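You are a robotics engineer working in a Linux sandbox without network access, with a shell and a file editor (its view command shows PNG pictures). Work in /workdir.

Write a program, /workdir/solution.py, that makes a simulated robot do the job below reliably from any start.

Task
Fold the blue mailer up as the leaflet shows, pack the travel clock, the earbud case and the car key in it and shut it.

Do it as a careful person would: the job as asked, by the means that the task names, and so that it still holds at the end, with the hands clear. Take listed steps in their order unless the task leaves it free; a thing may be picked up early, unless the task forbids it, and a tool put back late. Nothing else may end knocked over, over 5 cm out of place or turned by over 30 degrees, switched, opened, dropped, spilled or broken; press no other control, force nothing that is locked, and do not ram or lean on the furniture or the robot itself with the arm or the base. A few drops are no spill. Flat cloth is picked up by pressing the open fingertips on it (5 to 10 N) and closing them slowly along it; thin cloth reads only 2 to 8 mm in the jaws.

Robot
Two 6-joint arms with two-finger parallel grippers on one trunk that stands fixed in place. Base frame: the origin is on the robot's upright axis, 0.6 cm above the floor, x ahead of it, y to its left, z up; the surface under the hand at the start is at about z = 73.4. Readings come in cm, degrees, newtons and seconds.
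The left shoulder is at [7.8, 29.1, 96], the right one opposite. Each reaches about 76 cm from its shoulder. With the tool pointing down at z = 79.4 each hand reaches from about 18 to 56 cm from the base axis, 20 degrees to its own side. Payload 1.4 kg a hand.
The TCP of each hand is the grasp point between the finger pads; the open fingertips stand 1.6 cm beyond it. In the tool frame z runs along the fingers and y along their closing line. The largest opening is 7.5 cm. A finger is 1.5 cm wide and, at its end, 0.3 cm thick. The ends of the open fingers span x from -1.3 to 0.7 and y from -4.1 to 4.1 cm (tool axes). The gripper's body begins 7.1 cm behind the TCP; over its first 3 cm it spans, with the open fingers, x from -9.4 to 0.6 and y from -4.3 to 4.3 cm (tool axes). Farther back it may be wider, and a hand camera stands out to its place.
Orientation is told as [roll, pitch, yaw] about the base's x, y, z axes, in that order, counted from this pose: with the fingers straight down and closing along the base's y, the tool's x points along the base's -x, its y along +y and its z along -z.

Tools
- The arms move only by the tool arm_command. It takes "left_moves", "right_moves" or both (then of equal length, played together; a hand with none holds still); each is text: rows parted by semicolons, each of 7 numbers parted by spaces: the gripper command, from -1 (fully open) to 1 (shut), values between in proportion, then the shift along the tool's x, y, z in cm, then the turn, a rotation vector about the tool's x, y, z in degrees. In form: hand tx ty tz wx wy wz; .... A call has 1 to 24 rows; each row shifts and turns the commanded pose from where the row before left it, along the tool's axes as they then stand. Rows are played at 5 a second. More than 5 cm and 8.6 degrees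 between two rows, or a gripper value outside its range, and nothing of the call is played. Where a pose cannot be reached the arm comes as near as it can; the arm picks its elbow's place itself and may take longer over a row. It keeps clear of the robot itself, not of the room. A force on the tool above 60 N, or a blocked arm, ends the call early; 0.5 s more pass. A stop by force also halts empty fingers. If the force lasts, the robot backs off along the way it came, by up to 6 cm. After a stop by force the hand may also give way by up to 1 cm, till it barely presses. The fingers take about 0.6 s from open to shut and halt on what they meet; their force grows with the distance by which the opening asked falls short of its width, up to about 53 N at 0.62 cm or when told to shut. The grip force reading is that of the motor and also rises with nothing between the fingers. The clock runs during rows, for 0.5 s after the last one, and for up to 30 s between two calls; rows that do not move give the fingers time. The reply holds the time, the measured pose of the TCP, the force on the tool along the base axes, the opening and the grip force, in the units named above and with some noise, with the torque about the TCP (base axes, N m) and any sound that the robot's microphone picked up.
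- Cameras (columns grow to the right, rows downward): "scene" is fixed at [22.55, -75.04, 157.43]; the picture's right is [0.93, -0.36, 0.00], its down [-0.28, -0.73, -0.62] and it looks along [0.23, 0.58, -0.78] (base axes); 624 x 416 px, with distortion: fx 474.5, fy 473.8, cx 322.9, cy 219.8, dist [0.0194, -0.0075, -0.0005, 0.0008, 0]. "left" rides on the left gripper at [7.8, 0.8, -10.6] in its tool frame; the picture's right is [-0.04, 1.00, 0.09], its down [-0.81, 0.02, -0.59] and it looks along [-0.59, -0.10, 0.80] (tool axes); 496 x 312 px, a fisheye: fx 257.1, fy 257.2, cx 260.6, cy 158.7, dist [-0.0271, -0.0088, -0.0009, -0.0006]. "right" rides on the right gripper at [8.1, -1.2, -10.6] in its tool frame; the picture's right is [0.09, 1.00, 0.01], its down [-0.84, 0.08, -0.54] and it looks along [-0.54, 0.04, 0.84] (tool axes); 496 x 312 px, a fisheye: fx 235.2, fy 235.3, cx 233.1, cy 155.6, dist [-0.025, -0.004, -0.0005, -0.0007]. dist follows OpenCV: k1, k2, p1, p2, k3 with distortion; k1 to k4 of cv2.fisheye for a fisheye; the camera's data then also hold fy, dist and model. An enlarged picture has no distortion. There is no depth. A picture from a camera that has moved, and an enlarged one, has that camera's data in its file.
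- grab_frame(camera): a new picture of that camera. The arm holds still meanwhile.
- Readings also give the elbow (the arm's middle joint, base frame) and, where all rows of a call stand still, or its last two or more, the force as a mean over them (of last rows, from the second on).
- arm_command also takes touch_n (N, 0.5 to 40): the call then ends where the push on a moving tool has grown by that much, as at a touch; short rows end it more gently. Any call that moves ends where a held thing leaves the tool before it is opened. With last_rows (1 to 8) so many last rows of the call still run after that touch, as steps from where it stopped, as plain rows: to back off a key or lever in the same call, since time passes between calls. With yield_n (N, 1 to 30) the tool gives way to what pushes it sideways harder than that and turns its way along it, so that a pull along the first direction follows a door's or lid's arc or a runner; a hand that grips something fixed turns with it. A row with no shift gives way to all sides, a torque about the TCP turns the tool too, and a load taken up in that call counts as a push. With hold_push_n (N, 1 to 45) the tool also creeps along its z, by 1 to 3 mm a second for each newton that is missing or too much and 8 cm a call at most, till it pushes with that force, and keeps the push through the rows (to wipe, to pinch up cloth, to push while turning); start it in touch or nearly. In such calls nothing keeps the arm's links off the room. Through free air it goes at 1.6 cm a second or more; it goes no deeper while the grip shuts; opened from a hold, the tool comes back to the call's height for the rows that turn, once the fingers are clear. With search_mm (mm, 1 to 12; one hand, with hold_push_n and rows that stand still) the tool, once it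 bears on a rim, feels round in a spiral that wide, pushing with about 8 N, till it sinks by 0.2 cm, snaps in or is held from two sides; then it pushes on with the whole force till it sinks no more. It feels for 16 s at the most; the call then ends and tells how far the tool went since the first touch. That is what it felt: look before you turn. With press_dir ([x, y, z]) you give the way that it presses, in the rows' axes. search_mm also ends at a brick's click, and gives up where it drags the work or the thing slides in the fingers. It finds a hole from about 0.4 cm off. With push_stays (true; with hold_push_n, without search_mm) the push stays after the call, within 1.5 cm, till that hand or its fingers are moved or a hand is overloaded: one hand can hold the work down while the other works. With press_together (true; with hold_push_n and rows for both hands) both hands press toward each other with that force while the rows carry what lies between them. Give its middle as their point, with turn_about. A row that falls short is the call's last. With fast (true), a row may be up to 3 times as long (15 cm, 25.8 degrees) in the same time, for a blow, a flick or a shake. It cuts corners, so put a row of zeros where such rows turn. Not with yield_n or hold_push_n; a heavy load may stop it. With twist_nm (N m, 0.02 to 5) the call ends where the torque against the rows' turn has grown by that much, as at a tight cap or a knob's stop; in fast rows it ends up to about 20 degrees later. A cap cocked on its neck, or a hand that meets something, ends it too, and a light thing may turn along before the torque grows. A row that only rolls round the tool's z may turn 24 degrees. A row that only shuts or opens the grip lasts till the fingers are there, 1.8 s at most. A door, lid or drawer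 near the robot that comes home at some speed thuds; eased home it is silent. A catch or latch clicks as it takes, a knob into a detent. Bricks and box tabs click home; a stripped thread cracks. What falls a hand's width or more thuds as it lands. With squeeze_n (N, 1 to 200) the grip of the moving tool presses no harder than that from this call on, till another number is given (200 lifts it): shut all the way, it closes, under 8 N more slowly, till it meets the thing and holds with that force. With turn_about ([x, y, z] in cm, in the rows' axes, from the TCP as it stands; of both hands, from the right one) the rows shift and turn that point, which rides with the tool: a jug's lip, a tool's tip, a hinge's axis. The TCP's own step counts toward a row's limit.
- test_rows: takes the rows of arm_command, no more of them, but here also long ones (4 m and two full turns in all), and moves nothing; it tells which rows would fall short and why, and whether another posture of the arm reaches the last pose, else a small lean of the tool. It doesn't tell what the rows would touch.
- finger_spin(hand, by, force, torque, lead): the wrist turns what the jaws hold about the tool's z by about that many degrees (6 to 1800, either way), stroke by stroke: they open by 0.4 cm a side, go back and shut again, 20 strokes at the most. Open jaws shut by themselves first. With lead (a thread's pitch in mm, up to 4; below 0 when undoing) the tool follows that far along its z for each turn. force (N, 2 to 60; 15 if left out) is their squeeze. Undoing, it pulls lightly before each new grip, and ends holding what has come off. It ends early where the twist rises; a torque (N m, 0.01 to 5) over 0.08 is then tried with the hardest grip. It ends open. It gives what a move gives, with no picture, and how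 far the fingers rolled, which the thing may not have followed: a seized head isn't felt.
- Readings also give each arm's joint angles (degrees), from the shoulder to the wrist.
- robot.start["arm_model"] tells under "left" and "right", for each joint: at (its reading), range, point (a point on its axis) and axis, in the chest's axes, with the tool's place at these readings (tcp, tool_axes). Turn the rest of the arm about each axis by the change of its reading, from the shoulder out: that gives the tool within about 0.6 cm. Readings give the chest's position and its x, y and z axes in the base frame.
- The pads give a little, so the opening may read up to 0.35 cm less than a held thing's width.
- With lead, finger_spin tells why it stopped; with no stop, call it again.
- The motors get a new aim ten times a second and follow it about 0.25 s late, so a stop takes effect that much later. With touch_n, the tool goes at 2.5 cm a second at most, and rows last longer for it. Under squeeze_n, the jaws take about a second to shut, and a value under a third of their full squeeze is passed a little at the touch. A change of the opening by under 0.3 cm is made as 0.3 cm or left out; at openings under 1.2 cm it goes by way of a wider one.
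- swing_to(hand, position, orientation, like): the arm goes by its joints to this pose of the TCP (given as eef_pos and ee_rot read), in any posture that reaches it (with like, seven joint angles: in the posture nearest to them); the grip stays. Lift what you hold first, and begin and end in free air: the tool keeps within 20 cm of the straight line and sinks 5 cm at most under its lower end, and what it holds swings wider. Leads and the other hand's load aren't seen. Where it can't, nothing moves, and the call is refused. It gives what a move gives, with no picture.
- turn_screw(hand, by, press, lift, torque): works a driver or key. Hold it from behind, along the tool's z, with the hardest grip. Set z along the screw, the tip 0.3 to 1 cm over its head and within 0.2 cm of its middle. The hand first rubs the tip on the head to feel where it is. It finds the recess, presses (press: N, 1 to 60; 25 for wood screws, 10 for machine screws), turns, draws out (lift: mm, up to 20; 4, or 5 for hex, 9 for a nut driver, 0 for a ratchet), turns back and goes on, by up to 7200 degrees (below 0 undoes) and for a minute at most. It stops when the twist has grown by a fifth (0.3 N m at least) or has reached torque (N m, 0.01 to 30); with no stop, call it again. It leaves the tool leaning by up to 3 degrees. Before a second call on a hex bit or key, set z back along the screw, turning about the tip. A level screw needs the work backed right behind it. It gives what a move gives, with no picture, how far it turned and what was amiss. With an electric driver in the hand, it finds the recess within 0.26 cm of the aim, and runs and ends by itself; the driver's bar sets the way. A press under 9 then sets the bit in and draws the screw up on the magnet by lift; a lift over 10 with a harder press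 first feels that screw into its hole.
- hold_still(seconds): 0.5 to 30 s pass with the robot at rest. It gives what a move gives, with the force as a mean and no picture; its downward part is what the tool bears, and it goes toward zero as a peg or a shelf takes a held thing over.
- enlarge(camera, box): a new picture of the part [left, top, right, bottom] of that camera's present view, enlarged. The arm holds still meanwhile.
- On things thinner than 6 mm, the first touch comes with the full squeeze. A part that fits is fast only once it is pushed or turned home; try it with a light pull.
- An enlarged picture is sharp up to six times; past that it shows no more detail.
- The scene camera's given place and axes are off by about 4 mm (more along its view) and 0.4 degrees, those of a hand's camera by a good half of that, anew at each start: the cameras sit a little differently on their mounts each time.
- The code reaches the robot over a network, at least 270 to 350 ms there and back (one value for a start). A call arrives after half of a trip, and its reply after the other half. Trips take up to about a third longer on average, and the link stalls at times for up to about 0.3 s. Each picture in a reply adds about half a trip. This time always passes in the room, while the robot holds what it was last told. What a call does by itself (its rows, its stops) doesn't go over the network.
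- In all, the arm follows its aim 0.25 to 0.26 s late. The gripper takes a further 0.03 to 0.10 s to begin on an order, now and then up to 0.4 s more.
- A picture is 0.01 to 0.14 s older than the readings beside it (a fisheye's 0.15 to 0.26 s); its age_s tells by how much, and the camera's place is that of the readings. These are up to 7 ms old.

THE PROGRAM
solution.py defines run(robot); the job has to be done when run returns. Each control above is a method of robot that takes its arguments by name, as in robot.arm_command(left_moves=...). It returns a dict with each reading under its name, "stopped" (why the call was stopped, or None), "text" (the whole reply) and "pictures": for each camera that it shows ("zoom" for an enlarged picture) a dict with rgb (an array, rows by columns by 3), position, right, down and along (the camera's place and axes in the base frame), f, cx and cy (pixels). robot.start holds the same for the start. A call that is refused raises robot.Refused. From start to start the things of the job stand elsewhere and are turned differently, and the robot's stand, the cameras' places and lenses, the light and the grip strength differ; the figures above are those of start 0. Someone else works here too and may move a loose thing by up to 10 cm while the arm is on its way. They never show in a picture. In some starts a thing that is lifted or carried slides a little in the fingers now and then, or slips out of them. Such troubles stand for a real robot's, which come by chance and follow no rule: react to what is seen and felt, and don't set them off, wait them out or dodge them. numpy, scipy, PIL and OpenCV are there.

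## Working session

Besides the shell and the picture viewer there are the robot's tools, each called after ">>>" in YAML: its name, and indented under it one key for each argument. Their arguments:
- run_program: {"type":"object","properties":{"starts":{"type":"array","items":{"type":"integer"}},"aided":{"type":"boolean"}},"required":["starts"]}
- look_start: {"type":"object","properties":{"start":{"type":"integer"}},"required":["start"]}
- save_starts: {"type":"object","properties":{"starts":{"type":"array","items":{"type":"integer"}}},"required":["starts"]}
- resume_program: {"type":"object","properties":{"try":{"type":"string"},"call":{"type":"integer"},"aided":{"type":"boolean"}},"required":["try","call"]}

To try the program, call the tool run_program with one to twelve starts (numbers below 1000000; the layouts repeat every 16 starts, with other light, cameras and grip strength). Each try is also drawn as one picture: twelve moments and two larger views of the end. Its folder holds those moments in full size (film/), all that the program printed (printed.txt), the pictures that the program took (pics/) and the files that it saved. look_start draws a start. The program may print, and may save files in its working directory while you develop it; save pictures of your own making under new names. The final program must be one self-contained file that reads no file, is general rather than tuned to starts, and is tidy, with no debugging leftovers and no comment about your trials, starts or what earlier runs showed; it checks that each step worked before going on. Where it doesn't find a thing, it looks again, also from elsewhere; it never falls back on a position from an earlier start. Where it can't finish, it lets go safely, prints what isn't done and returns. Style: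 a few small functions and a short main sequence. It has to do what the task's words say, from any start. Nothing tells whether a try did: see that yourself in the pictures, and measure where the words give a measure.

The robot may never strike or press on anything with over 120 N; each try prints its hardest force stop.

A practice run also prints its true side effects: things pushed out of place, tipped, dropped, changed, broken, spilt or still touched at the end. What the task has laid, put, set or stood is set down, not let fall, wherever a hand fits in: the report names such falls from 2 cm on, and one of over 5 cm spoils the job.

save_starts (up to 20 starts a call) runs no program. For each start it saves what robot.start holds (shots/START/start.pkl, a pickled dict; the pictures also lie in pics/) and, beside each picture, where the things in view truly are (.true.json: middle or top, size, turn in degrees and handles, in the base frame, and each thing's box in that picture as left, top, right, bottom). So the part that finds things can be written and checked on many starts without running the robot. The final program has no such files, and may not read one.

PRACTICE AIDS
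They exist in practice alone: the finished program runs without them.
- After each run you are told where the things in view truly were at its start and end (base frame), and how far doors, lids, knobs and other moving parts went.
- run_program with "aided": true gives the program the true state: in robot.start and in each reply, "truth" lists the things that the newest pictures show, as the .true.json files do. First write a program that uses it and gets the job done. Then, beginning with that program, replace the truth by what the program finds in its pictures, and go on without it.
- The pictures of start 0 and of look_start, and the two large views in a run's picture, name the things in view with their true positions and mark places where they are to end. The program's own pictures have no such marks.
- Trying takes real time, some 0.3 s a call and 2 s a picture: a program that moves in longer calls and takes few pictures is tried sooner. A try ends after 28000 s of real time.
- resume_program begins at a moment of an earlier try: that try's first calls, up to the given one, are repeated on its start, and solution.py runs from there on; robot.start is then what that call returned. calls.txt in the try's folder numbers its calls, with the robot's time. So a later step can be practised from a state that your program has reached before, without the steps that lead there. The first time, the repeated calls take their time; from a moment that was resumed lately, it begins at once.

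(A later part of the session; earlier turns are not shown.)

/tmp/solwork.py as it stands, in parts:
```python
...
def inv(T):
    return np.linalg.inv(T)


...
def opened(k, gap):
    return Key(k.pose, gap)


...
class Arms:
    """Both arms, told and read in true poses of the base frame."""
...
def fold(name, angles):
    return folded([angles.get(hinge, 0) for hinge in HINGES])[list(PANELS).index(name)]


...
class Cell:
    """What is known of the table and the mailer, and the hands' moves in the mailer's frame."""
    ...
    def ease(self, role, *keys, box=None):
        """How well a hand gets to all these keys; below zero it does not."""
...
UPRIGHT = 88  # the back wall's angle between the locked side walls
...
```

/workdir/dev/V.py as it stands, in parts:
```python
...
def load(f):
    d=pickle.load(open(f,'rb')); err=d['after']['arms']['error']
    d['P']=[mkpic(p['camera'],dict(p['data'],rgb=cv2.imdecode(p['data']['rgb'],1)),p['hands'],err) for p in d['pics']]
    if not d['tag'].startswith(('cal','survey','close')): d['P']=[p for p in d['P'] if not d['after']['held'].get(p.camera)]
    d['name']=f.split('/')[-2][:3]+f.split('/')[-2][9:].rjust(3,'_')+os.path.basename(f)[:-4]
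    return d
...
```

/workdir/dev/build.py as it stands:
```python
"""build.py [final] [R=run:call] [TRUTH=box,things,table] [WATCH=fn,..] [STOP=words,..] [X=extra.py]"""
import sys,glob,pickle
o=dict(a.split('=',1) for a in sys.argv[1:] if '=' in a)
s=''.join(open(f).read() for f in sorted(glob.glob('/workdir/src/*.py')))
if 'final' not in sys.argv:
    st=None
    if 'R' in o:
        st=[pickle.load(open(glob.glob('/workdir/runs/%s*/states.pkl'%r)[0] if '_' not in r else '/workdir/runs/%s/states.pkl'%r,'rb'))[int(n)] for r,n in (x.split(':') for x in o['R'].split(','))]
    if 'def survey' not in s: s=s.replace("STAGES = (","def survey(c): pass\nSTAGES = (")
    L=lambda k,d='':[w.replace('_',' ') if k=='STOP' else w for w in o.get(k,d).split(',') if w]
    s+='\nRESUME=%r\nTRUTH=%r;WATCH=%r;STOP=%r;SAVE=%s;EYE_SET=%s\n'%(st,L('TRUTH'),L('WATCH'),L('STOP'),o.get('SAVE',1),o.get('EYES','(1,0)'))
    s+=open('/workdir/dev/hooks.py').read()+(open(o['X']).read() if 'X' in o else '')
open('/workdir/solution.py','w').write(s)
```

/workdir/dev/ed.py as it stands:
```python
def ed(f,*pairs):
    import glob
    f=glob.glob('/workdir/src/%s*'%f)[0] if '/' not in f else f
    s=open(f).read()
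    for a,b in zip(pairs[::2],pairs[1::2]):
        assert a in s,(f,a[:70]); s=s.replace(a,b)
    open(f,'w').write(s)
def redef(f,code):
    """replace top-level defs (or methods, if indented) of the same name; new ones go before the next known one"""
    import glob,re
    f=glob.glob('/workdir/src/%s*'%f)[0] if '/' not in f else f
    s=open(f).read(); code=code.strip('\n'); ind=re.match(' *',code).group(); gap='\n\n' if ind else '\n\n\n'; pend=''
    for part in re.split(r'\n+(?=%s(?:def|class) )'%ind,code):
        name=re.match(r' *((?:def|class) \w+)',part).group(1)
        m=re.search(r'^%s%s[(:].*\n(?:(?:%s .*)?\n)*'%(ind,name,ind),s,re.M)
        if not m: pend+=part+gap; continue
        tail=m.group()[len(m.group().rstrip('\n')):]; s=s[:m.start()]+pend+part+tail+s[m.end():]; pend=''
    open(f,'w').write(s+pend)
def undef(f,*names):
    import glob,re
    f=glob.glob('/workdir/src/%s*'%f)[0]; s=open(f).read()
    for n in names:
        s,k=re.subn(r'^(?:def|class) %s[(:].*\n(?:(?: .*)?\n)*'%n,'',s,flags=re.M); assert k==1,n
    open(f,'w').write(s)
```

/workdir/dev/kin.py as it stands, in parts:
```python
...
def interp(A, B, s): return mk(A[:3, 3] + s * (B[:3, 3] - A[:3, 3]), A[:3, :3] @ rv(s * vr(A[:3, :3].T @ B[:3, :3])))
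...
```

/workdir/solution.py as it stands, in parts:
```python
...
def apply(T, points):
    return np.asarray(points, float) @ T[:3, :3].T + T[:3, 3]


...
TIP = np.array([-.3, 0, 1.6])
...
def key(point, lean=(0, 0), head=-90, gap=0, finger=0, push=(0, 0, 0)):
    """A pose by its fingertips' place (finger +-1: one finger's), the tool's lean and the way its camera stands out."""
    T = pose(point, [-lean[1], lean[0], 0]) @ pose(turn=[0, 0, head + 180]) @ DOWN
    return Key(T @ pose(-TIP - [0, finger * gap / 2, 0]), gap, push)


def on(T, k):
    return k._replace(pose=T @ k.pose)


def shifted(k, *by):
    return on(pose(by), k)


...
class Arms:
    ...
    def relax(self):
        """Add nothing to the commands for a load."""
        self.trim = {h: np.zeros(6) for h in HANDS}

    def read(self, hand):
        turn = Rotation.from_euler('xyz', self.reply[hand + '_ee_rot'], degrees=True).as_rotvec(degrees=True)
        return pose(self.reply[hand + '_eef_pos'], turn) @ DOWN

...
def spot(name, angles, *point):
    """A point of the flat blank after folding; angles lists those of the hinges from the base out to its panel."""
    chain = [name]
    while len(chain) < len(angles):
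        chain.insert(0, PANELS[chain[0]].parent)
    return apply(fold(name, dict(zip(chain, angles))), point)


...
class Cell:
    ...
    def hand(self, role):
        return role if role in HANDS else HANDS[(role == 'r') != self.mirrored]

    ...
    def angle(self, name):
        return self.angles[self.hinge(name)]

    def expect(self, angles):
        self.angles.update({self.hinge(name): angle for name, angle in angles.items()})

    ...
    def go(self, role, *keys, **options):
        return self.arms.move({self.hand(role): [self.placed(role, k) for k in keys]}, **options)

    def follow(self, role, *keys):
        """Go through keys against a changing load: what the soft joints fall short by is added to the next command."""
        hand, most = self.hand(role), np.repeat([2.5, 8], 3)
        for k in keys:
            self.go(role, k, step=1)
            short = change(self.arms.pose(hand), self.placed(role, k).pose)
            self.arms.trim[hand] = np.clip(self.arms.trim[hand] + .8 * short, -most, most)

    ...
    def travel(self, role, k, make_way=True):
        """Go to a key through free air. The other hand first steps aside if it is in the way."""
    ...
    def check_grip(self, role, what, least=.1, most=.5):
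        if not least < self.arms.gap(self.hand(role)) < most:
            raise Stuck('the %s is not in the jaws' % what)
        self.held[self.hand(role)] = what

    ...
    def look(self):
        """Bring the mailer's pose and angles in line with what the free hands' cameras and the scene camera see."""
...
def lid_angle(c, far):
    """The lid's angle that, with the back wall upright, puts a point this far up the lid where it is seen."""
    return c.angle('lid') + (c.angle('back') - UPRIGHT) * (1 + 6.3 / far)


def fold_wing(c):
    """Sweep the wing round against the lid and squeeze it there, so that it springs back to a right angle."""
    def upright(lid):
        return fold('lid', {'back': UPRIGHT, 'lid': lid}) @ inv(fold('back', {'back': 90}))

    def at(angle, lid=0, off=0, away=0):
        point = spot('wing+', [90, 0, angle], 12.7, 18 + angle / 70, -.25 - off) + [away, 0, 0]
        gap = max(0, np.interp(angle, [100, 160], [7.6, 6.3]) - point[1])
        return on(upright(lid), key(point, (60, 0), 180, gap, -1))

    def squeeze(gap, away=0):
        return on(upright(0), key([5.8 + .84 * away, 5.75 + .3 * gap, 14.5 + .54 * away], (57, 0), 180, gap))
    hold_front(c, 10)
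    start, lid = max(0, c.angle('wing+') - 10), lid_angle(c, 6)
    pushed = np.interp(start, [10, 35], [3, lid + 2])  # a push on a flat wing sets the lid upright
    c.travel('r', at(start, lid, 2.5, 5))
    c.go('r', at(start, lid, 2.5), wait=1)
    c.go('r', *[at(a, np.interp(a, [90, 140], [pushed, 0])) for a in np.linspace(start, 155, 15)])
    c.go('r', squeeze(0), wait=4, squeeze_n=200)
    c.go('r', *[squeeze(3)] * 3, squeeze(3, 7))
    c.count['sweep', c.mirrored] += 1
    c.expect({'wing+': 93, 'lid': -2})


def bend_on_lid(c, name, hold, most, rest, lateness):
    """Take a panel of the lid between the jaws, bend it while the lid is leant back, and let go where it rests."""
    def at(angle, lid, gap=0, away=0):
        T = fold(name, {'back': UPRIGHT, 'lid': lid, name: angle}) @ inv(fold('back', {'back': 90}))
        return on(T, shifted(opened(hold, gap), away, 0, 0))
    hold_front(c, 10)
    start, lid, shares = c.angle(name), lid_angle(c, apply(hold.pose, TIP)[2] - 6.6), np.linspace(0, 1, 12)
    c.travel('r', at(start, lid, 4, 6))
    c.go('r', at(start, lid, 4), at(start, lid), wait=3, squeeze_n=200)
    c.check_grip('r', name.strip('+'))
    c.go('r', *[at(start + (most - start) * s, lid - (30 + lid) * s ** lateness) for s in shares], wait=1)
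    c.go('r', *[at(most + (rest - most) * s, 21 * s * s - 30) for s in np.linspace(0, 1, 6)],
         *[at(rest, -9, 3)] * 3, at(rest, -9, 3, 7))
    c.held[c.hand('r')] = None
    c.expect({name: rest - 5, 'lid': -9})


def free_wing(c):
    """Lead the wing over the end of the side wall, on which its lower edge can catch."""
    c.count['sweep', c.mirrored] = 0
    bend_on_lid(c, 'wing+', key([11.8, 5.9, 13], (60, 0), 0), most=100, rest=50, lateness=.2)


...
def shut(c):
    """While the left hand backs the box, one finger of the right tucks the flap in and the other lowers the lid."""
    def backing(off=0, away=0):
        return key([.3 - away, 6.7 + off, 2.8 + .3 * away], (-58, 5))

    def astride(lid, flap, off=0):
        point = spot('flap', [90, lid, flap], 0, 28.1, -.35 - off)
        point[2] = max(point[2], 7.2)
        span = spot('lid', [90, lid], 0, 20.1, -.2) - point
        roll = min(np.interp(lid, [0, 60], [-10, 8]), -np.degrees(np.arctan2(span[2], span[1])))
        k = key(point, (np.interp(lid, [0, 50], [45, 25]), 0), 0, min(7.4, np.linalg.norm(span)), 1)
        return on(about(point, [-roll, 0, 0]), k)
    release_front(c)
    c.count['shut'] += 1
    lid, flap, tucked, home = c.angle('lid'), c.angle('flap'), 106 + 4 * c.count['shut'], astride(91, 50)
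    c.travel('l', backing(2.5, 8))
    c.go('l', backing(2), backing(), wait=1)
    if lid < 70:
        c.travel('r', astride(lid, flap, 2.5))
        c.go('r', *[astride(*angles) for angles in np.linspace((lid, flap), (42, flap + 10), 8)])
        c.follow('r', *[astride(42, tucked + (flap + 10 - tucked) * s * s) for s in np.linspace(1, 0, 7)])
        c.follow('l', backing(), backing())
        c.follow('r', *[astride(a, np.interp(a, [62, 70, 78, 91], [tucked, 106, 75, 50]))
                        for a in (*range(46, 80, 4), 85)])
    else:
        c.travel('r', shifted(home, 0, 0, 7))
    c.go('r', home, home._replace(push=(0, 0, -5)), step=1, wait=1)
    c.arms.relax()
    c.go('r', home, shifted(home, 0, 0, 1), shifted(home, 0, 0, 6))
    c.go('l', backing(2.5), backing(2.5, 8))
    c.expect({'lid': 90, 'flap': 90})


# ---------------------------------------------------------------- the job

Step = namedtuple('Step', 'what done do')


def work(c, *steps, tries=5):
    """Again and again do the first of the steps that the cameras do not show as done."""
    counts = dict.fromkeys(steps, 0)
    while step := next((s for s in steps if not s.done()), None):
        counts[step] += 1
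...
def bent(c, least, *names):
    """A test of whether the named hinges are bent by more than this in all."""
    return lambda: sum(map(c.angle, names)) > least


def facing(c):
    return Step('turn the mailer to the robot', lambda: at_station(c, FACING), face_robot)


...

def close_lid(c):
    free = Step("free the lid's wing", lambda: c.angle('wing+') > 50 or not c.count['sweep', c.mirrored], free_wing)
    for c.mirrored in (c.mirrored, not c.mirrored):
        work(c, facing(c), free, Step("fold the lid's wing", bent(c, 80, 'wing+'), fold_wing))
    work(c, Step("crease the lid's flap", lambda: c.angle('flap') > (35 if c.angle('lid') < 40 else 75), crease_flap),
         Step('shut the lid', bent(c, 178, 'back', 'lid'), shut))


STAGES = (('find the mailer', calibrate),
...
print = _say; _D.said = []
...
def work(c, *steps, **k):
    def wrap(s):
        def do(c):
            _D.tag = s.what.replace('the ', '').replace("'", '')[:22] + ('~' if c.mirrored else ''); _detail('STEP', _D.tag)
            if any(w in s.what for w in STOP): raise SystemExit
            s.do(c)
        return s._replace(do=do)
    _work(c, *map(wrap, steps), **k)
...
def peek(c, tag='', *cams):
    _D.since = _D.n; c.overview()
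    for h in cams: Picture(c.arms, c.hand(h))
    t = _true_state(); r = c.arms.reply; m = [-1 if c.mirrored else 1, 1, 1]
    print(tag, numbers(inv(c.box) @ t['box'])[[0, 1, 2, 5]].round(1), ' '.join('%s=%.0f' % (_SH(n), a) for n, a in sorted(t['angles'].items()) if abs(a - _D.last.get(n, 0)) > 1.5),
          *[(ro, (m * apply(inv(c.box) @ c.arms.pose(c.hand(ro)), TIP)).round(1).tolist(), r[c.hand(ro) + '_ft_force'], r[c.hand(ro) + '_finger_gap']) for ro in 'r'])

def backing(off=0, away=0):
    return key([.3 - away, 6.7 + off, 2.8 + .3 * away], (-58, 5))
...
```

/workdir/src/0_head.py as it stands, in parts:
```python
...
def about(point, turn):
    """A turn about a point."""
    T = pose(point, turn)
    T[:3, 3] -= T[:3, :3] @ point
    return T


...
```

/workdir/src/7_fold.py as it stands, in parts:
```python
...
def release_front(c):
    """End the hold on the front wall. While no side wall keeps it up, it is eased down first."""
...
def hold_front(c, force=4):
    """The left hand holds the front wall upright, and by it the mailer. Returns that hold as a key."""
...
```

```bash
cd /workdir/dev; head -22 ../src/0_head.py; grep -n -B1 -A16 "^def braced" ../src/7_fold.py; python3 - <<'E'
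from ed import *
ed('8', """    hold_front(c, 10)
    start, lid, shares =""", """    start, lid, shares =""",
"""    c.count['sweep', c.mirrored] = 0
""", """    hold_front(c, 10)
    c.count['sweep', c.mirrored] = 0
""")
redef('8', '''def backing(off=0, away=0):
    return key([.3 - away, 6.7 + off, 2.8 + .3 * away], (-58, 5))


def back_up(c):
    """The left hand sets its fingertips behind the back wall, so that the box cannot be pushed away."""
    release_front(c)
    c.travel('l', backing(2.5, 8))
    c.go('l', backing(2), backing(), wait=1)


def bend_flap(c):
    bend_on_lid(c, 'flap', key([5.3, 5.9, 20.6], (60, 0), 180), most=112, rest=57, lateness=2)


def crease_flap(c):
    hold_front(c, 10)
    bend_flap(c)


def reopen(c):
    """Raise a lid whose flap has missed the box, and crease the flap anew."""
    back_up(c)
    bend_flap(c)
    c.go('l', backing(2.5), backing(2.5, 8))


def shut(c):
    """While the left hand backs the box, one finger of the right tucks the flap in and the other lowers the lid."""
    def astride(lid, flap, off=0):
        point = spot('flap', [90, lid, flap], 0, np.interp(lid + flap, [75, 115], [26.6, 28.1]), -.35 - off)
        point[2] = max(point[2], 7.2)
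        span = spot('lid', [90, lid], 0, 20.1, -.2) - point
        roll = min(np.interp(lid, [0, 60], [-10, 8]), -np.degrees(np.arctan2(span[2], span[1])))
        k = key(point, (np.interp(lid, [0, 50], [45, 25]), 0), 0, min(7.4, np.linalg.norm(span)), 1)
        return on(about(point, [-roll, 0, 0]), k)
    back_up(c)
    c.count['shut'] += 1
    lid, flap, tucked, home = c.angle('lid'), c.angle('flap'), 106 + 4 * c.count['shut'], astride(91, 50)
    if lid < 70:
        c.travel('r', astride(lid, flap, 2.5))
        c.go('r', *[astride(*angles) for angles in np.linspace((lid, flap), (42, flap + 10), 8)])
        c.follow('r', *[astride(42, tucked + (flap + 10 - tucked) * s * s) for s in np.linspace(1, 0, 7)])
        c.follow('l', backing(), backing())
        c.follow('r', *[astride(a, np.interp(a, [62, 70, 78, 91], [tucked, 106, 75, 50]))
                        for a in (*range(46, 80, 4), 85)])
    else:
        c.travel('r', shifted(home, 0, 0, 7))
    c.go('r', home, home._replace(push=(0, 0, -5)), step=1, wait=1)
    c.arms.relax()
    c.go('r', home, shifted(home, 0, 0, 1), shifted(home, 0, 0, 6))
    c.go('l', backing(2.5), backing(2.5, 8))
    c.expect({'lid': 90, 'flap': 90})
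''')
redef('9', '''def close_lid(c):
    free = Step("free the lid's wing", lambda: c.angle('wing+') > 50 or not c.count['sweep', c.mirrored], free_wing)
    for c.mirrored in (c.mirrored, not c.mirrored):
        work(c, facing(c), free, Step("fold the lid's wing", bent(c, 80, 'wing+'), fold_wing))
    work(c, Step("crease the lid's flap", bent(c, 35, 'flap'), crease_flap))
    work(c, Step('raise the lid again', lambda: c.angle('flap') > (35 if c.angle('lid') < 55 else 75), reopen),
         Step('shut the lid', bent(c, 178, 'back', 'lid'), shut))
''')
E
cat > /tmp/x.py <<'E'

def main(c):
    def on_lid(lid, off=0):
        return key(spot('lid', [90, lid], 0, 22, -.4 - off), (np.interp(lid, [0, 50], [45, 25]), 0), 0)
    def astride(lid, flap, off=0):
        point = spot('flap', [90, lid, flap], 0, 26, -.35 - off)
        point[2] = max(point[2], 7.2)
        return key(point, (np.interp(lid, [0, 50], [45, 25]), 0), 0)
    c.travel('r', astride(-3, 50, 2.5))
    c.go('r', *[astride(*a) for a in np.linspace((-3, 50), (55, 55), 8)], astride(70,25), astride(86,5), step=1.5, wait=2)
    peek(c, 'botched')
    c.go('r', shifted(astride(86,5),0,0,16), step=1.5)
    c.count['shut'] += 1
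    c.expect({'lid': 90, 'flap': 90}); c.look()
    work(c, Step('raise the lid again', lambda: c.angle('flap') > (35 if c.angle('lid') < 55 else 75), reopen),
         Step('shut the lid', bent(c, 178, 'back', 'lid'), shut))
    print('done')
E
python3 build.py R=109_start73:788 WATCH=shut,bend_on_lid SAVE=0 X=/tmp/x.py && python3 -c "import ast;ast.parse(open('/workdir/solution.py').read());print('ok')"
```

```text
"""Fold the blue mailer, pack the clock, the earbud case and the key in it, and shut it.

Lengths are in cm, angles in degrees, forces in N. Poses are 4 x 4 matrices. The mailer's frame has its origin in
the middle of its base, u along the front wall, v toward the lid and z up. The folding steps are written for a
left hand 'l' and a right hand 'r'; with Cell.mirrored set they are played as their mirror image.
"""
from collections import Counter, namedtuple
from contextlib import suppress
from functools import partial
from itertools import product

import cv2
import numpy as np
from scipy.ndimage import map_coordinates
from scipy.optimize import least_squares
from scipy.spatial import cKDTree
from scipy.spatial.transform import Rotation


class Stuck(Exception):
    """A step did not go as planned."""

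102-
103:def braced(c, role, hold, keys):
104-    """Lead a hand through keys while the other, at its hold, takes up their level push so that the card stays put."""
105-    hand, keys = c.hand(role), [c.placed(role, k) for k in keys]
106-    pushes = np.array([k.push for k in keys]) * [1, 1, 0]
107-    bracing = [hold._replace(push=push) for push in hold.push - .9 * (pushes - 5 * unit(pushes))]
108-    c.arms.move({hand: keys, HANDS[hand == 'left']: bracing}, wait=1)
109-
110-
111-def prise(c, role, hold, hinge, out, length, head, push, lift=5):
112-    """Bend a flat panel up: a fingertip presses on its cut edge and takes it along by friction."""
113-    way = cs(out)
114-
115-    def at(far, z, along=0, up=0):
116-        return key([*(hinge + far * way), z], 8 * way, head, 4, np.sign(cs(head - 90) @ way), [*along * way, up])
117-    arc = [at(*(length * cs(a) - [0, .15]), *(lift * min(1, a / 20) * cs(a + 90) - push * cs(a)))
118-           for a in 65 * np.linspace(0, 1, 20) ** 2]
119-    c.travel(role, at(length + .5, 6))
ok
```

>>> resume_program:
  try: "109_start73"
  call: 788
  aided: true

```text
start 73: the program ran to its end; ended at 1755 s after 208 calls; force stops 0; side effects: none; picture: runs/118_start73/film.png
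truly, at the start (base frame, cm): blue mailer middle [45.7, -8.9, 74.5], turned -32.0 degrees; travel clock middle [33.7, 18.9, 75.3], turned 125.0 degrees; blue mailer inside top [45.9, -8.6, 74.7], turned -32.0 degrees; earbud case middle [45.5, 25.3, 75.5], turned 83.0 degrees; car key middle [28.8, -40.8, 75.2], turned -50.0 degrees; blue mailer left inner wall middle [28.9, 1.7, 74.5], turned to 0.0 degrees (shut 90.0, open 0.0); blue mailer left back ear middle [40.2, 5.1, 74.5], turned to 0.0 degrees (shut 90.0, open 0.0); blue mailer left wall top middle [31.8, -0.1, 74.5], turned to 0.0 degrees (shut 90.0, open 0.0); blue mailer left lid wing middle [46.0, 12.2, 74.5], turned to 0.0 degrees (shut 90.0, open 0.0); blue mailer left outer wall middle [34.7, -2.0, 74.5], turned to -0.0 degrees (shut 90.0, open 0.0); blue mailer left front ear middle [30.7, -10.0, 74.5], turned to -0.0 degrees (shut 90.0, open 0.0); blue mailer front wall middle [40.9, -16.5, 74.5], turned to 0.0 degrees (shut 90.0, open 0.0); blue mailer back wall middle [50.6, -1.2, 74.5], turned to -0.0 degrees (shut 90.0, open 0.0); blue mailer lid middle [55.3, 6.3, 74.5], turned to -0.0 degrees (shut 90.0, open 0.0); blue mailer tuck flap middle [59.8, 13.5, 74.5], turned to -0.0 degrees (shut 90.0, open 0.0); blue mailer right front ear middle [51.2, -22.9, 74.5], turned to -0.0 degrees (shut 90.0, open 0.0)
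truly, at the end (base frame, cm): blue mailer middle [39.7, -0.2, 74.5], turned -89.0 degrees; travel clock middle [39.3, 3.8, 75.6], turned 93.0 degrees; earbud case middle [39.9, -4.9, 75.8], turned 91.0 degrees; car key middle [39.3, -0.7, 75.5], turned -90.0 degrees; blue mailer right lid wing middle [39.6, -8.7, 82.2], turned to 94.1 degrees (shut 90.0, open 0.0); blue mailer left lid wing middle [39.2, 8.3, 82.2], turned to 94.7 degrees (shut 90.0, open 0.0); blue mailer right wall top middle [40.0, -9.7, 80.9], turned to 81.9 degrees (shut 90.0, open 0.0); blue mailer left wall top middle [39.5, 9.4, 80.9], turned to 83.2 degrees (shut 90.0, open 0.0); blue mailer tuck flap middle [33.3, -0.3, 87.0], turned to 40.6 degrees (shut 90.0, open 0.0); blue mailer right outer wall middle [40.0, -10.0, 77.7], turned to 89.6 degrees (shut 90.0, open 0.0); blue mailer right inner wall middle [40.0, -9.3, 77.8], turned to 97.4 degrees (shut 90.0, open 0.0); blue mailer left outer wall middle [39.5, 9.7, 77.7], turned to 89.6 degrees (shut 90.0, open 0.0); blue mailer lid middle [40.8, -0.1, 84.1], turned to 54.7 degrees (shut 90.0, open 0.0); blue mailer front wall middle [33.9, -0.3, 77.7], turned to 90.9 degrees (shut 90.0, open 0.0); blue mailer back wall middle [45.6, 0.0, 77.7], turned to 91.1 degrees (shut 90.0, open 0.0)
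truly, parts that move: blue mailer left inner wall turns from 90 (shut) to 0 (open) degrees: 0 at the start, 0 to 96.4 on the way, 96.1 at the end; blue mailer left back ear turns from 90 (shut) to 0 (open) degrees: 0 at the start, 0 to 0 on the way, 0 at the end; blue mailer left wall top turns from 90 (shut) to 0 (open) degrees: 0 at the start, 0 to 83.2 on the way, 83.2 at the end; blue mailer left lid wing turns from 90 (shut) to 0 (open) degrees: 0 at the start, 0 to 94.9 on the way, 94.7 at the end; blue mailer left outer wall turns from 90 (shut) to 0 (open) degrees: -0 at the start, -0 to 89.6 on the way, 89.6 at the end; blue mailer left front ear turns from 90 (shut) to 0 (open) degrees: -0 at the start, -0 to -0 on the way, -0 at the end; blue mailer front wall turns from 90 (shut) to 0 (open) degrees: 0 at the start, 0 to 91.2 on the way, 90.9 at the end; blue mailer back wall turns from 90 (shut) to 0 (open) degrees: -0 at the start, -0 to 91.2 on the way, 91.1 at the end
Stuck('could not shut the lid') [('run', "try: main(Cell(_Robot(robot))) if 'main' in globals() else _"), ('main', "work(c, Step('raise the lid again', lambda: c.angle('flap') "), ('work', '_work(c, *map(wrap, steps), **k)'), ('work', "raise Stuck('could not ' + step.what)")]
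```

```bash
cd /workdir; d=$(ls -d runs/11*_start73 | tail -1); echo $d; cut -c1-150 $d/log.txt; grep " r tip" $d/detail.txt | cut -c1-190
```

```text
runs/118_start73
botched [ 0.  -0.1  0.  -0.5] flap=60 i-=96 lid=74 t+=82 t-=83 ('r', [0.2, -8.1, 7.6], [-2.1, -1.2, 1.0], 0.0)
start   #801 (41.2 0.3 -88) lid=40 ERR w+=102(94)
shut lid   #840 (40.7 0.3 -88) flap=41 lid=54 ERR w-=102(95) ERR w+=114(94)
shut lid   #879 (40.2 0.1 -88)  ERR w+=114(94)
shut lid   #918 (39.7 0.0 -88)  ERR w+=114(94)
shut lid   #957 (39.4 -0.1 -87)  ERR w+=114(94)
shut lid   #996 (39.1 -0.0 -87)  ERR w+=113(94)
Stuck('could not shut the lid') [('run', "try: main(Cell(_Robot(robot))) if 'main' in globals() else _"), ('main', "work(c, Step('raise the lid again'
#790 main r tip [ 0.2 -8.1  7.6] lag [-0.2 -0.3  0.1  0.   0.6  0. ] F [-2.1, -1.2, 1.0] gap 0.0 
#792 main r tip [ 0.2 -7.9 23.4] lag [-0.  -0.2  0.   0.2  0.2  0. ] F [0.8, 0.0, -0.6] gap 0.0 
#806 shut r tip [ 0.1 -2.4 14.5] lag [-0.1 -0.1  0.2  0.1  0.4  0.3] F [-1.9, -1.6, -0.1] gap 6.59  | [ 0.  -0.2  0.  -0.2] t0 i-=96 lid=45 t+=82 t-=83
#807 follow r tip [ 0.1 -2.4 14.5] lag [-0.1 -0.1  0.2  0.1  0.4  0.3] F [-1.9, -1.9, 0.0] gap 6.59 
#808 follow r tip [ 0.1 -3.  13. ] lag [-0.5 -0.2  0.3 -0.   1.3  0. ] F [-0.4, 0.1, 0.6] gap 6.61 
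#809 follow r tip [ 0.3 -3.1 11.9] lag [-1.2 -0.4 -0.  -0.4  3.1  0.2] F [-0.7, 0.3, 1.7] gap 6.12 
#810 follow r tip [-0.1 -2.5 11.5] lag [-1.5 -0.3 -0.3 -0.2  4.3  0.3] F [-1.4, -0.4, 2.4] gap 5.63 
#811 follow r tip [-0.1 -2.4 11.4] lag [-1.9 -0.2 -0.6 -0.   5.6  0.6] F [-4.0, -0.5, 2.1] gap 5.17 
#812 follow r tip [-0.1 -2.1 11.4] lag [-2.3 -0.1 -0.7  0.1  6.6  0.9] F [-3.5, 0.0, 2.9] gap 4.91 
#813 follow r tip [-0.  -1.8 11.4] lag [-2.4 -0.1 -0.9  0.2  6.8  1.2] F [-4.0, 1.3, 3.5] gap 4.91 
#816 follow r tip [-0.2  0.6 12.2] lag [-0.   0.1  0.3  0.2  0.4  0.1] F [2.2, 1.8, 0.4] gap 4.86 
#817 follow r tip [-0.1 -1.3 11. ] lag [ 0.4  0.2  0.5  0.7 -1.   0.5] F [0.7, 0.3, 0.9] gap 4.86 
#818 follow r tip [ 0.1 -2.4 10.1] lag [ 0.3  0.1  0.5  0.4 -0.6  0.5] F [2.8, 0.5, 0.9] gap 4.86 
#819 follow r tip [ 0.  -2.7  9.4] lag [ 0.3  0.1  0.5  0.1 -0.7 -0.2] F [1.9, -0.2, 1.3] gap 4.86 
#820 follow r tip [-0.1 -2.9  8.9] lag [ 0.4  0.2  0.7  0.6 -0.9 -0.2] F [0.3, -1.3, 4.1] gap 4.84 
#821 follow r tip [-0.1 -2.9  8.8] lag [ 0.7  0.3  1.   0.8 -2.2 -0.3] F [-0.1, -1.0, 2.6] gap 4.84 
#822 follow r tip [-0.2 -2.9  8.5] lag [ 1.1  0.4  1.2  0.9 -3.4 -0.4] F [0.3, -1.1, 2.9] gap 4.54 
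#823 follow r tip [-0.3 -3.4  8.3] lag [ 1.7  0.7  1.4  1.7 -4.8 -0.1] F [1.3, -0.6, 4.2] gap 5.18 
#824 follow r tip [-0.3 -4.5  7.7] lag [ 1.7  0.9  1.4  2.1 -4.6  0.2] F [1.2, -1.9, 9.1] gap 5.9 
#825 follow r tip [-0.2 -3.9  7.3] lag [ 2.8  1.1  1.5  2.8 -7.  -0. ] F [3.5, -1.8, 13.1] gap 6.17 
#827 shut r tip [-0.1 -3.8  6.5] lag [  4.2   1.9   1.8   5.1 -10.4   0.9] F [2.4, -2.1, 23.6] gap 6.77  | [-0.  -0.4  0.   0.2] t0 flap=30 i-=96 lid=87 t+=82 t-=83
#829 shut r tip [ 0.3 -5.4 12.8] lag [-0.  -0.3  0.  -0.5  0.1  0.2] F [-0.2, 0.4, -1.1] gap 6.75  | [-0.  -0.6  0.   0.2] t0 flap=41 i-=96 lid=54 t+=82 t-=83
#845 shut r tip [ 0.1 -2.1 14.8] lag [-0.1 -0.  -0.1 -0.6  0.5 -0.2] F [-1.1, -0.7, -0.5] gap 6.64  | [ 0.  -0.2  0.   0.2] t0 i-=96 t-=83
#846 follow r tip [ 0.1 -2.1 14.8] lag [-0.1 -0.  -0.1 -0.6  0.5 -0.2] F [-0.2, 0.2, -0.5] gap 6.64 
#847 follow r tip [ 0.  -2.4 13.5] lag [-0.  -0.1  0.  -0.6  0.4 -0.1] F [2.4, 1.7, -0.3] gap 6.64 
#848 follow r tip [ 0.  -2.7 12.3] lag [-0.4 -0.1 -0.  -0.   1.5  0.4] F [0.8, 0.9, 0.8] gap 6.16 
#849 follow r tip [ 0.  -2.2 11.9] lag [-0.6 -0.1 -0.1 -0.3  1.9  0.4] F [0.9, 2.2, -0.3] gap 5.56 
#850 follow r tip [-0.1 -1.3 11.7] lag [-0.2 -0.1  0.   0.2  0.9 -0.1] F [1.9, 1.5, 0.1] gap 5.06 
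#851 follow r tip [-0.1 -1.2 11.7] lag [ 0.  -0.   0.1  0.3  0.3  0.1] F [2.0, 1.5, 0.5] gap 4.75 
#852 follow r tip [-0.  -1.3 11.6] lag [0.1 0.  0.2 0.4 0.2 0.2] F [1.8, 1.2, -0.2] gap 4.75 
#855 follow r tip [-0.  -1.7 11. ] lag [ 0.1  0.   0.1  0.  -0.1  0.1] F [0.5, 0.5, 0.1] gap 4.75 
#856 follow r tip [ 0.  -2.  10.6] lag [ 0.2  0.   0.2  0.2 -0.2  0.2] F [1.5, 1.3, 1.4] gap 4.75 
#857 follow r tip [ 0.  -2.4  9.9] lag [ 0.1 -0.   0.2  0.2 -0.2 -0.1] F [0.8, 0.2, 1.4] gap 4.75 
#858 follow r tip [ 0.  -2.6  9.4] lag [ 0.1 -0.   0.3  0.6 -0.2 -0.3] F [0.8, 1.6, 1.1] gap 4.75 
#859 follow r tip [-0.1 -2.6  9. ] lag [ 0.3  0.1  0.5  0.7 -0.8 -0.4] F [0.7, -0.5, 3.1] gap 4.75 
#860 follow r tip [-0.2 -2.8  8.8] lag [ 0.6  0.3  0.8  1.1 -1.9 -0.1] F [0.0, -0.7, 0.8] gap 4.75 
#861 follow r tip [-0.2 -3.   8.4] lag [ 0.9  0.4  1.   1.4 -2.7 -0.1] F [1.3, -0.1, 1.7] gap 4.43 
#862 follow r tip [-0.3 -3.3  8.2] lag [ 1.6  0.7  1.2  1.9 -4.6  0.1] F [1.0, -1.6, 4.3] gap 5.18 
#863 follow r tip [-0.2 -4.4  7.7] lag [ 1.7  0.9  1.2  2.2 -4.4 -0. ] F [1.6, 0.1, 6.3] gap 5.92 
#864 follow r tip [ 0.3 -5.5  7. ] lag [ 1.3  0.6  1.   1.6 -3.6  0.1] F [-1.9, -1.5, 14.0] gap 6.23 
#866 shut r tip [ 0.4 -5.9  6.7] lag [ 1.1  0.9  1.6  2.6 -2.7 -0.1] F [-2.3, -3.9, 25.4] gap 6.59  | [ 0.2 -0.6  0.   0.4] t0 flap=34 i+=97 i-=96 lid=87 t+=82
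#868 shut r tip [ 0.1 -5.4 12.6] lag [-0.1 -0.1 -0.2 -0.1  0.4  0.1] F [0.3, -0.4, -1.0] gap 6.62  | [ 0.2 -0.6  0.   0.5] t0 i+=97 i-=96 t+=82 t-=83
#884 shut r tip [ 0.1 -2.2 14.7] lag [-0.1 -0.1 -0.1 -0.6  0.7 -0.4] F [0.3, -0.4, -1.7] gap 6.89  | [ 0.1 -0.2  0.  -0.4] t0 i+=97 i-=96 t+=82 t-=83
#885 follow r tip [ 0.1 -2.2 14.7] lag [-0.1 -0.1 -0.1 -0.6  0.7 -0.4] F [0.0, -0.1, -0.5] gap 6.89 
#886 follow r tip [-0.  -2.5 13.1] lag [-0.1 -0.1 -0.1 -0.4  0.5 -0.1] F [1.1, 0.2, 0.4] gap 6.89 
#887 follow r tip [-0.  -2.5 12.2] lag [-0.3 -0.1 -0.1 -0.3  1.5  0. ] F [0.4, -0.7, 1.3] gap 6.01 
#888 follow r tip [ 0.  -2.3 11.7] lag [-0.7 -0.1 -0.2 -0.   2.6  0.2] F [-0.5, 1.6, 1.5] gap 5.33 
#889 follow r tip [-0.1 -1.  11.7] lag [-0.1 -0.  -0.1  0.2  0.8 -0.1] F [1.4, 0.7, 0.7] gap 4.82 
#890 follow r tip [-0.1 -1.  11.8] lag [ 0.1  0.1  0.1  0.3  0.5 -0.3] F [1.9, 1.8, 0.1] gap 4.54 
#891 follow r tip [-0.  -1.2 11.6] lag [0.1 0.1 0.1 0.3 0.2 0.1] F [1.8, 1.3, 0.2] gap 4.54 
#894 follow r tip [-0.  -1.5 11. ] lag [ 0.2  0.1  0.2  0.2 -0.1  0.3] F [1.7, 0.9, 1.3] gap 4.54 
#895 follow r tip [ 0.  -1.8 10.4] lag [ 0.3  0.1  0.1  0.2 -0.1  0.1] F [0.2, 1.0, 0.9] gap 4.54 
#896 follow r tip [ 0.  -2.2  9.9] lag [ 0.3  0.1  0.1  0.1 -0.2 -0.2] F [0.3, 1.2, 1.6] gap 4.54 
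#897 follow r tip [ 0.  -2.4  9.4] lag [ 0.3  0.1  0.3  0.4 -0.1 -0.2] F [-0.9, -0.6, 2.8] gap 4.54 
#898 follow r tip [-0.1 -2.6  9. ] lag [ 0.3  0.1  0.5  0.8 -0.6 -0.3] F [0.4, -0.6, 2.5] gap 4.52 
#899 follow r tip [-0.2 -2.6  8.8] lag [ 0.7  0.3  0.8  1.1 -2.3 -0.4] F [1.2, 1.1, 1.3] gap 4.52 
#900 follow r tip [-0.1 -3.2  8.5] lag [ 0.9  0.4  1.   1.3 -2.7  0. ] F [1.2, -0.2, 2.7] gap 4.52 
#901 follow r tip [-0.3 -3.3  8.2] lag [ 1.6  0.7  1.2  1.7 -4.5 -0.1] F [1.0, -1.4, 4.6] gap 5.17 
#902 follow r tip [-0.3 -4.5  7.7] lag [ 1.7  0.9  1.2  2.6 -4.6  0.1] F [1.8, -0.2, 6.6] gap 5.9 
#903 follow r tip [-0.3 -3.9  7.3] lag [ 2.8  1.1  1.3  2.9 -6.9 -0.1] F [3.8, -1.5, 12.3] gap 6.19 
#905 shut r tip [ 0.2 -5.1  6.5] lag [ 3.   1.6  1.5  4.1 -7.1  0.6] F [0.2, -2.7, 24.9] gap 6.79  | [ 0.2 -0.5  0.  -0.5] t0 flap=35 i+=97 i-=96 lid=87 t+=82 t-=83
#907 shut r tip [ 0.2 -5.1 12.7] lag [ 0.2 -0.2 -0.1 -0.5 -0.1  0.2] F [1.0, 0.7, -1.5] gap 6.79  | [ 0.2 -0.6  0.  -0.8] t0 i+=97 i-=96 t+=82 t-=83
#923 shut r tip [ 0.1 -2.1 14.7] lag [-0.  -0.1 -0.1 -0.5  0.5 -0.2] F [0.5, 1.1, -0.3] gap 6.7  | [ 0.1 -0.2  0.  -0. ] t0 i+=97 i-=96 t+=82 t-=83
#924 follow r tip [ 0.1 -2.1 14.7] lag [-0.  -0.1 -0.1 -0.5  0.5 -0.2] F [0.9, -0.1, 0.0] gap 6.7 
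#925 follow r tip [ 0.  -2.5 13. ] lag [ 0.  -0.2 -0.1 -0.3  0.3 -0.1] F [1.3, 0.4, 0.5] gap 6.7 
#926 follow r tip [-0.  -2.7 12.1] lag [-0.5 -0.1 -0.1 -0.1  1.2  0. ] F [1.0, 0.3, 0.7] gap 5.9 
#927 follow r tip [-0.1 -1.8 11.7] lag [-0.4 -0.  -0.1 -0.1  1.6  0.2] F [0.5, 0.3, 0.0] gap 5.24 
#928 follow r tip [-0.1 -1.  11.6] lag [-0.   0.1 -0.   0.2  0.5  0. ] F [1.3, 1.4, 0.4] gap 4.64 
#929 follow r tip [-0.1 -1.1 11.5] lag [0.  0.1 0.  0.5 0.3 0.1] F [1.1, 1.4, 0.3] gap 4.34 
#930 follow r tip [-0.  -1.  11.5] lag [0.1 0.1 0.  0.2 0.2 0.1] F [2.2, 2.1, 0.6] gap 4.34 
#933 follow r tip [-0.  -1.4 11. ] lag [ 0.1  0.1  0.1  0.1 -0.4 -0. ] F [1.5, 1.1, 0.1] gap 4.34 
#934 follow r tip [ 0.  -1.8 10.5] lag [ 0.2  0.1  0.2  0.5 -0.2  0.1] F [-0.1, 0.1, 0.2] gap 4.34 
#935 follow r tip [-0. -2. 10.] lag [ 0.2  0.1  0.3  0.3 -0.3 -0.2] F [-0.7, -0.1, 1.5] gap 4.34 
#936 follow r tip [-0.  -2.2  9.5] lag [ 0.2  0.1  0.4  0.6 -0.5 -0.6] F [0.0, -0.7, 1.6] gap 4.34 
#937 follow r tip [-0.1 -2.4  8.9] lag [ 0.2  0.2  0.5  0.8 -0.9 -0.4] F [-1.0, -0.3, 4.5] gap 4.34 
#938 follow r tip [-0.2 -2.5  8.8] lag [ 0.7  0.3  0.8  1.  -2.7 -0.3] F [0.2, -0.3, 1.2] gap 4.32 
#939 follow r tip [-0.2 -3.1  8.5] lag [ 0.9  0.5  1.   1.5 -2.9 -0.1] F [1.1, 0.0, 2.4] gap 4.61 
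#940 follow r tip [-0.3 -3.2  8.2] lag [ 1.7  0.8  1.3  1.9 -4.9 -0.3] F [1.4, -0.7, 4.6] gap 5.15 
#941 follow r tip [-0.3 -4.4  7.7] lag [ 1.8  1.   1.2  2.4 -4.7  0.3] F [2.1, 0.1, 7.4] gap 5.89 
#942 follow r tip [ 0.1 -5.4  7. ] lag [ 1.4  0.8  1.   1.7 -3.7  0.2] F [-0.8, -2.5, 13.6] gap 6.28 
#944 shut r tip [ 0.4 -5.8  6.7] lag [ 1.2  1.1  1.5  3.3 -2.9  0.2] F [-1.5, -2.6, 26.5] gap 6.64  | [ 0.1 -0.3  0.  -0.1] t0 flap=34 i+=97 i-=96 lid=87 t+=82 t-=83
#946 shut r tip [ 0.  -5.3 12.6] lag [ 0.  -0.  -0.2  0.1  0.5 -0.2] F [0.0, 0.2, 0.1] gap 6.68  | [ 0.1 -0.3  0.  -0.1] t0 i+=97 i-=96 t+=82 t-=83
#962 shut r tip [ 0.  -2.2 14.6] lag [-0.1 -0.  -0.1 -0.2  0.2 -0.2] F [1.9, 1.1, 1.3] gap 6.68  | [ 0.  -0.1  0.  -0.3] t0 i+=97 i-=96 t+=82 t-=83
#963 follow r tip [ 0.  -2.2 14.6] lag [-0.1 -0.  -0.1 -0.2  0.2 -0.1] F [2.5, 1.5, -0.3] gap 6.68 
#964 follow r tip [ 0.1 -2.5 12.9] lag [-0.1 -0.1 -0.  -0.2  0.3 -0.1] F [3.0, 1.5, -0.5] gap 6.7 
#965 follow r tip [ 0.1 -2.6 12. ] lag [-0.5 -0.2 -0.1 -0.1  1.6  0.2] F [0.7, 0.3, 0.5] gap 5.8 
#966 follow r tip [-0.2 -1.5 11.7] lag [-0.3 -0.  -0.1  0.2  1.1 -0. ] F [1.8, 1.8, 0.5] gap 5.0 
#967 follow r tip [-0.1 -1.  11.5] lag [ 0.   0.  -0.   0.2  0.5 -0.2] F [0.9, 1.6, 0.4] gap 4.48 
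#968 follow r tip [-0.  -1.  11.5] lag [ 0.   0.1  0.   0.2  0.  -0.3] F [2.8, 0.4, 0.0] gap 4.09 
#969 follow r tip [-0.  -0.9 11.5] lag [0.  0.1 0.1 0.3 0.1 0.1] F [1.6, 0.8, 0.7] gap 4.09 
#972 follow r tip [-0.  -1.2 11. ] lag [ 0.1  0.1  0.2  0.1 -0.1  0. ] F [1.8, 1.0, -0.5] gap 4.09 
#973 follow r tip [-0.  -1.5 10.6] lag [ 0.2  0.1  0.4  0.4 -0.4 -0.1] F [0.1, -0.7, 2.2] gap 4.09 
#974 follow r tip [-0.  -1.8 10. ] lag [ 0.3  0.1  0.4  0.6 -0.2 -0.1] F [0.5, 0.3, 2.2] gap 4.09 
#975 follow r tip [-0.  -2.1  9.4] lag [ 0.2  0.1  0.5  0.7 -0.4 -0. ] F [0.4, -0.3, 2.1] gap 4.09 
#976 follow r tip [-0.1 -2.2  8.9] lag [ 0.3  0.2  0.6  0.9 -0.6 -0.1] F [-0.8, 0.0, 3.7] gap 4.09 
#977 follow r tip [-0.1 -2.4  8.7] lag [ 0.7  0.2  0.8  1.2 -2.5 -0.3] F [0.8, -0.4, 1.1] gap 4.09 
#978 follow r tip [-0.2 -3.   8.5] lag [ 1.1  0.5  1.   1.5 -3.  -0.4] F [1.5, -0.6, 2.9] gap 4.64 
#979 follow r tip [-0.3 -3.4  8.2] lag [ 1.7  0.8  1.2  1.8 -4.7 -0.3] F [1.1, -0.7, 4.6] gap 5.24 
#980 follow r tip [-0.3 -4.5  7.7] lag [ 1.7  1.   1.2  2.4 -4.4  0. ] F [1.9, 0.3, 7.6] gap 5.89 
#981 follow r tip [-0.  -5.   6.9] lag [ 1.8  1.   0.9  2.4 -5.   0.2] F [0.3, -2.2, 9.2] gap 6.32 
#983 shut r tip [ 0.2 -5.4  6.8] lag [ 2.   1.5  1.6  4.  -4.9  0.6] F [-0.8, -2.4, 24.7] gap 6.7  | [ 0.  -0.3  0.  -0.5] t0 flap=35 i+=97 i-=96 lid=87 t+=82 t-=83
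#985 shut r tip [ 0.1 -5.1 12.6] lag [ 0.2 -0.1 -0.2 -0.   0.1  0.2] F [0.7, 0.1, -1.3] gap 6.71  | [ 0.  -0.3  0.  -0.8] t0 i+=97 i-=96 t+=82 t-=83
```

```bash
cd /workdir/dev; python3 - <<'E'
from ed import *
ed('8', "np.interp(lid + flap, [75, 115], [26.6, 28.1])", "np.interp(lid, [10, 42], [26.6, 28.1])")
ed('9', "lambda: c.angle('flap') > (35 if c.angle('lid') < 55 else 75), reopen", "lambda: not 25 < c.angle('lid') < 70, reopen")
E
cat > /tmp/x.py <<'E'

def main(c):
    work(c, Step('raise the lid again', lambda: not 25 < c.angle('lid') < 70, reopen),
         Step('shut the lid', bent(c, 178, 'back', 'lid'), shut), tries=2)
    print('done')
E
python3 build.py R=118_start73:840 WATCH=shut,bend_on_lid SAVE=0 X=/tmp/x.py && python3 -c "import ast;ast.parse(open('/workdir/solution.py').read());print('ok')"; cat ../src/*.py > /tmp/solwork.py; cat > /tmp/t.py <<'E'
import sys,pickle,zlib; sys.path.insert(0,'/tmp')
from solwork import *
np.set_printoptions(suppress=True,precision=1,linewidth=200)
d,e=pickle.loads(zlib.decompress(pickle.load(open('/workdir/runs/118_start73/states.pkl','rb'))[840]))
c=Cell.__new__(Cell); a=d.pop('arms'); c.__dict__.update(d); c.arms=Arms.__new__(Arms); c.arms.error=a['error']; c.arms.reply=a['reply']
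for dx in (3,-3,-4,-4):
    c.box[0,3]+=dx
    hold=key([5.3, 5.9, 20.6], (60, 0), 180)
    def at(angle, lid, gap=0, away=0,name='flap'):
        T = fold(name, {'back': UPRIGHT, 'lid': lid, name: angle}) @ inv(fold('back', {'back': 90}))
        return on(T, shifted(opened(hold, gap), away, 0, 0))
    K=[at(41,57,4,6),at(41,57),at(60,57),at(52,33,4,6),at(52,33)]+[at(41+71*s,57-87*s**L) for L in (2,.6) for s in (.2,.4,.6,.8,1)]
    print(c.box[0,3].round(),np.array([c.ease('r',k) for k in K]))
E
python3 /tmp/t.py
```

```text
ok
44.0 [ -9.7  -8.8 -13.2  -0.9  -1.2 -11.  -10.5  -7.5  -2.1   4.9   2.    4.4   4.5   4.7   4.9]
41.0 [-11.8 -10.7 -14.9  -2.4  -2.6 -12.9 -12.2  -9.   -3.5   3.6   0.8   3.6   4.5   4.3   3.6]
37.0 [-15.2 -13.7 -17.6  -4.6  -4.8 -15.6 -14.8 -11.3  -5.3   1.9  -0.9   2.1   3.    2.7   1.9]
33.0 [-19.4 -17.4 -20.5  -7.5  -7.4 -18.9 -17.8 -13.9  -7.3   0.2  -2.9   0.6   1.4   1.1   0.2]
```

```bash
cd /workdir; cp solution_final_v3.py solution.py; cat > /tmp/t.py <<'E'
import sys,pickle,zlib; sys.path.insert(0,'/tmp')
from solwork import *
np.set_printoptions(suppress=True,precision=0,linewidth=200)
d,e=pickle.loads(zlib.decompress(pickle.load(open('/workdir/runs/118_start73/states.pkl','rb'))[840]))
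c=Cell.__new__(Cell); a=d.pop('arms'); c.__dict__.update(d); c.arms=Arms.__new__(Arms); c.arms.error=a['error']; c.arms.reply=a['reply']
for head,lean in product((180,0),(45,60,75,90,100)):
    hold=key([5.3, 5.9, 20.6], (lean, 0), head); out=[]
    def at(angle, lid, gap=0, away=0,name='flap'):
        T = fold(name, {'back': UPRIGHT, 'lid': lid, name: angle}) @ inv(fold('back', {'back': 90}))
        return on(T, shifted(opened(hold, gap), away, 0, 0))
    for x in (44,40,34):
        c.box[0,3]=x
        K=[at(41,57,4,6),at(60,57),at(52,33),at(76,35),at(112,-30),at(57,-9),at(57,-9,3,7)]
        out.append(np.array([c.ease('r',k) for k in K]).round().astype(int))
    print(head,lean,*out)
E
python3 /tmp/t.py
```

```text
180 45 [-13 -16  -2 -12   4   3   5] [-16 -18  -4 -14   2   3   5] [-23 -22  -8 -19   0   2   5]
180 60 [-10 -13  -1  -9   5   3   6] [-12 -15  -3 -11   3   3   6] [-18 -19  -6 -15   1   2   6]
180 75 [-7 -9  0 -6  4  2  2] [ -9 -11  -1  -7   4   2   2] [-13 -15  -4 -10   2   1   2]
180 90 [ -8  -2   1   1   0  -6 -20] [ -6  -4  -1  -1   0  -6 -14] [ -7  -7  -4  -4   1  -6 -10]
180 100 [ -9   0 -23  -1 -31 -12 -29] [ -6   0 -27  -1 -30 -15 -25] [ -3   0 -11   0 -26 -16 -20]
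0 45 [-16 -17  -3 -14   3   9   9] [-20 -19  -5 -16   1   9   9] [-26 -22  -8 -20  -1   8   6]
0 60 [-14 -16  -3 -12   3   9   7] [-18 -18  -6 -15   1   9   7] [-25 -22 -10 -19  -1   7   6]
0 75 [-11 -13  -3 -10   3   5   2] [-15 -16  -5 -12   2   5   2] [-21 -20  -9 -16  -1   5   3]
0 90 [ -4  -7  -2  -4   0   0 -14] [ -2  -9  -4  -6   1   1 -12] [-15 -14  -7 -10  -1   1  -9]
0 100 [ -4 -12 -17  -9 -25 -31 -22] [ -3 -17 -22 -14 -20 -18 -20] [  0 -10 -14 -10 -20 -19 -16]
```

```bash
cd /workdir/dev; python3 - <<'E'
from ed import *
redef('8', '''def bend_on_lid(c, name, hold, most, rest, lateness):
    """Take a panel of the lid between the jaws, bend it while the lid is leant back, and let go where it rests.
    A lid that hangs too low for the wrist is first lifted with the open jaws."""
    def at(angle, lid, gap=0, away=0, low=0):
        T = fold(name, {'back': UPRIGHT, 'lid': lid + low, name: angle}) @ inv(fold('back', {'back': 90}))
        k = on(T, shifted(opened(hold, gap), away, 0, 0))
        return on(about(apply(k.pose, TIP), [-low, 0, 0]), k)
    start, seen, shares = c.angle(name), lid_angle(c, apply(hold.pose, TIP)[2] - 6.6), np.linspace(0, 1, 12)
    lid = min(seen, 65 - start)
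    c.travel('r', at(start, lid, 4, 6, seen - lid))
    c.go('r', *[at(start, lid, 4, 0, low) for low in np.arange(seen - lid, -1, -6)], at(start, lid),
         wait=3, squeeze_n=200)
    c.check_grip('r', name.strip('+'))
    c.go('r', *[at(start + (most - start) * s, lid - (30 + lid) * s ** lateness) for s in shares], wait=1)
    c.go('r', *[at(most + (rest - most) * s, 21 * s * s - 30) for s in np.linspace(0, 1, 6)],
         *[at(rest, -9, 3)] * 3, at(rest, -9, 3, 7))
    c.held[c.hand('r')] = None
    c.expect({name: rest - 5, 'lid': -9})
''')
E
python3 build.py R=118_start73:840 WATCH=shut,bend_on_lid SAVE=0 X=/tmp/x.py && python3 -c "import ast;ast.parse(open('/workdir/solution.py').read());print('ok')"; cat /tmp/x.py
```

```text
ok

def main(c):
    work(c, Step('raise the lid again', lambda: not 25 < c.angle('lid') < 70, reopen),
         Step('shut the lid', bent(c, 178, 'back', 'lid'), shut), tries=2)
    print('done')
```

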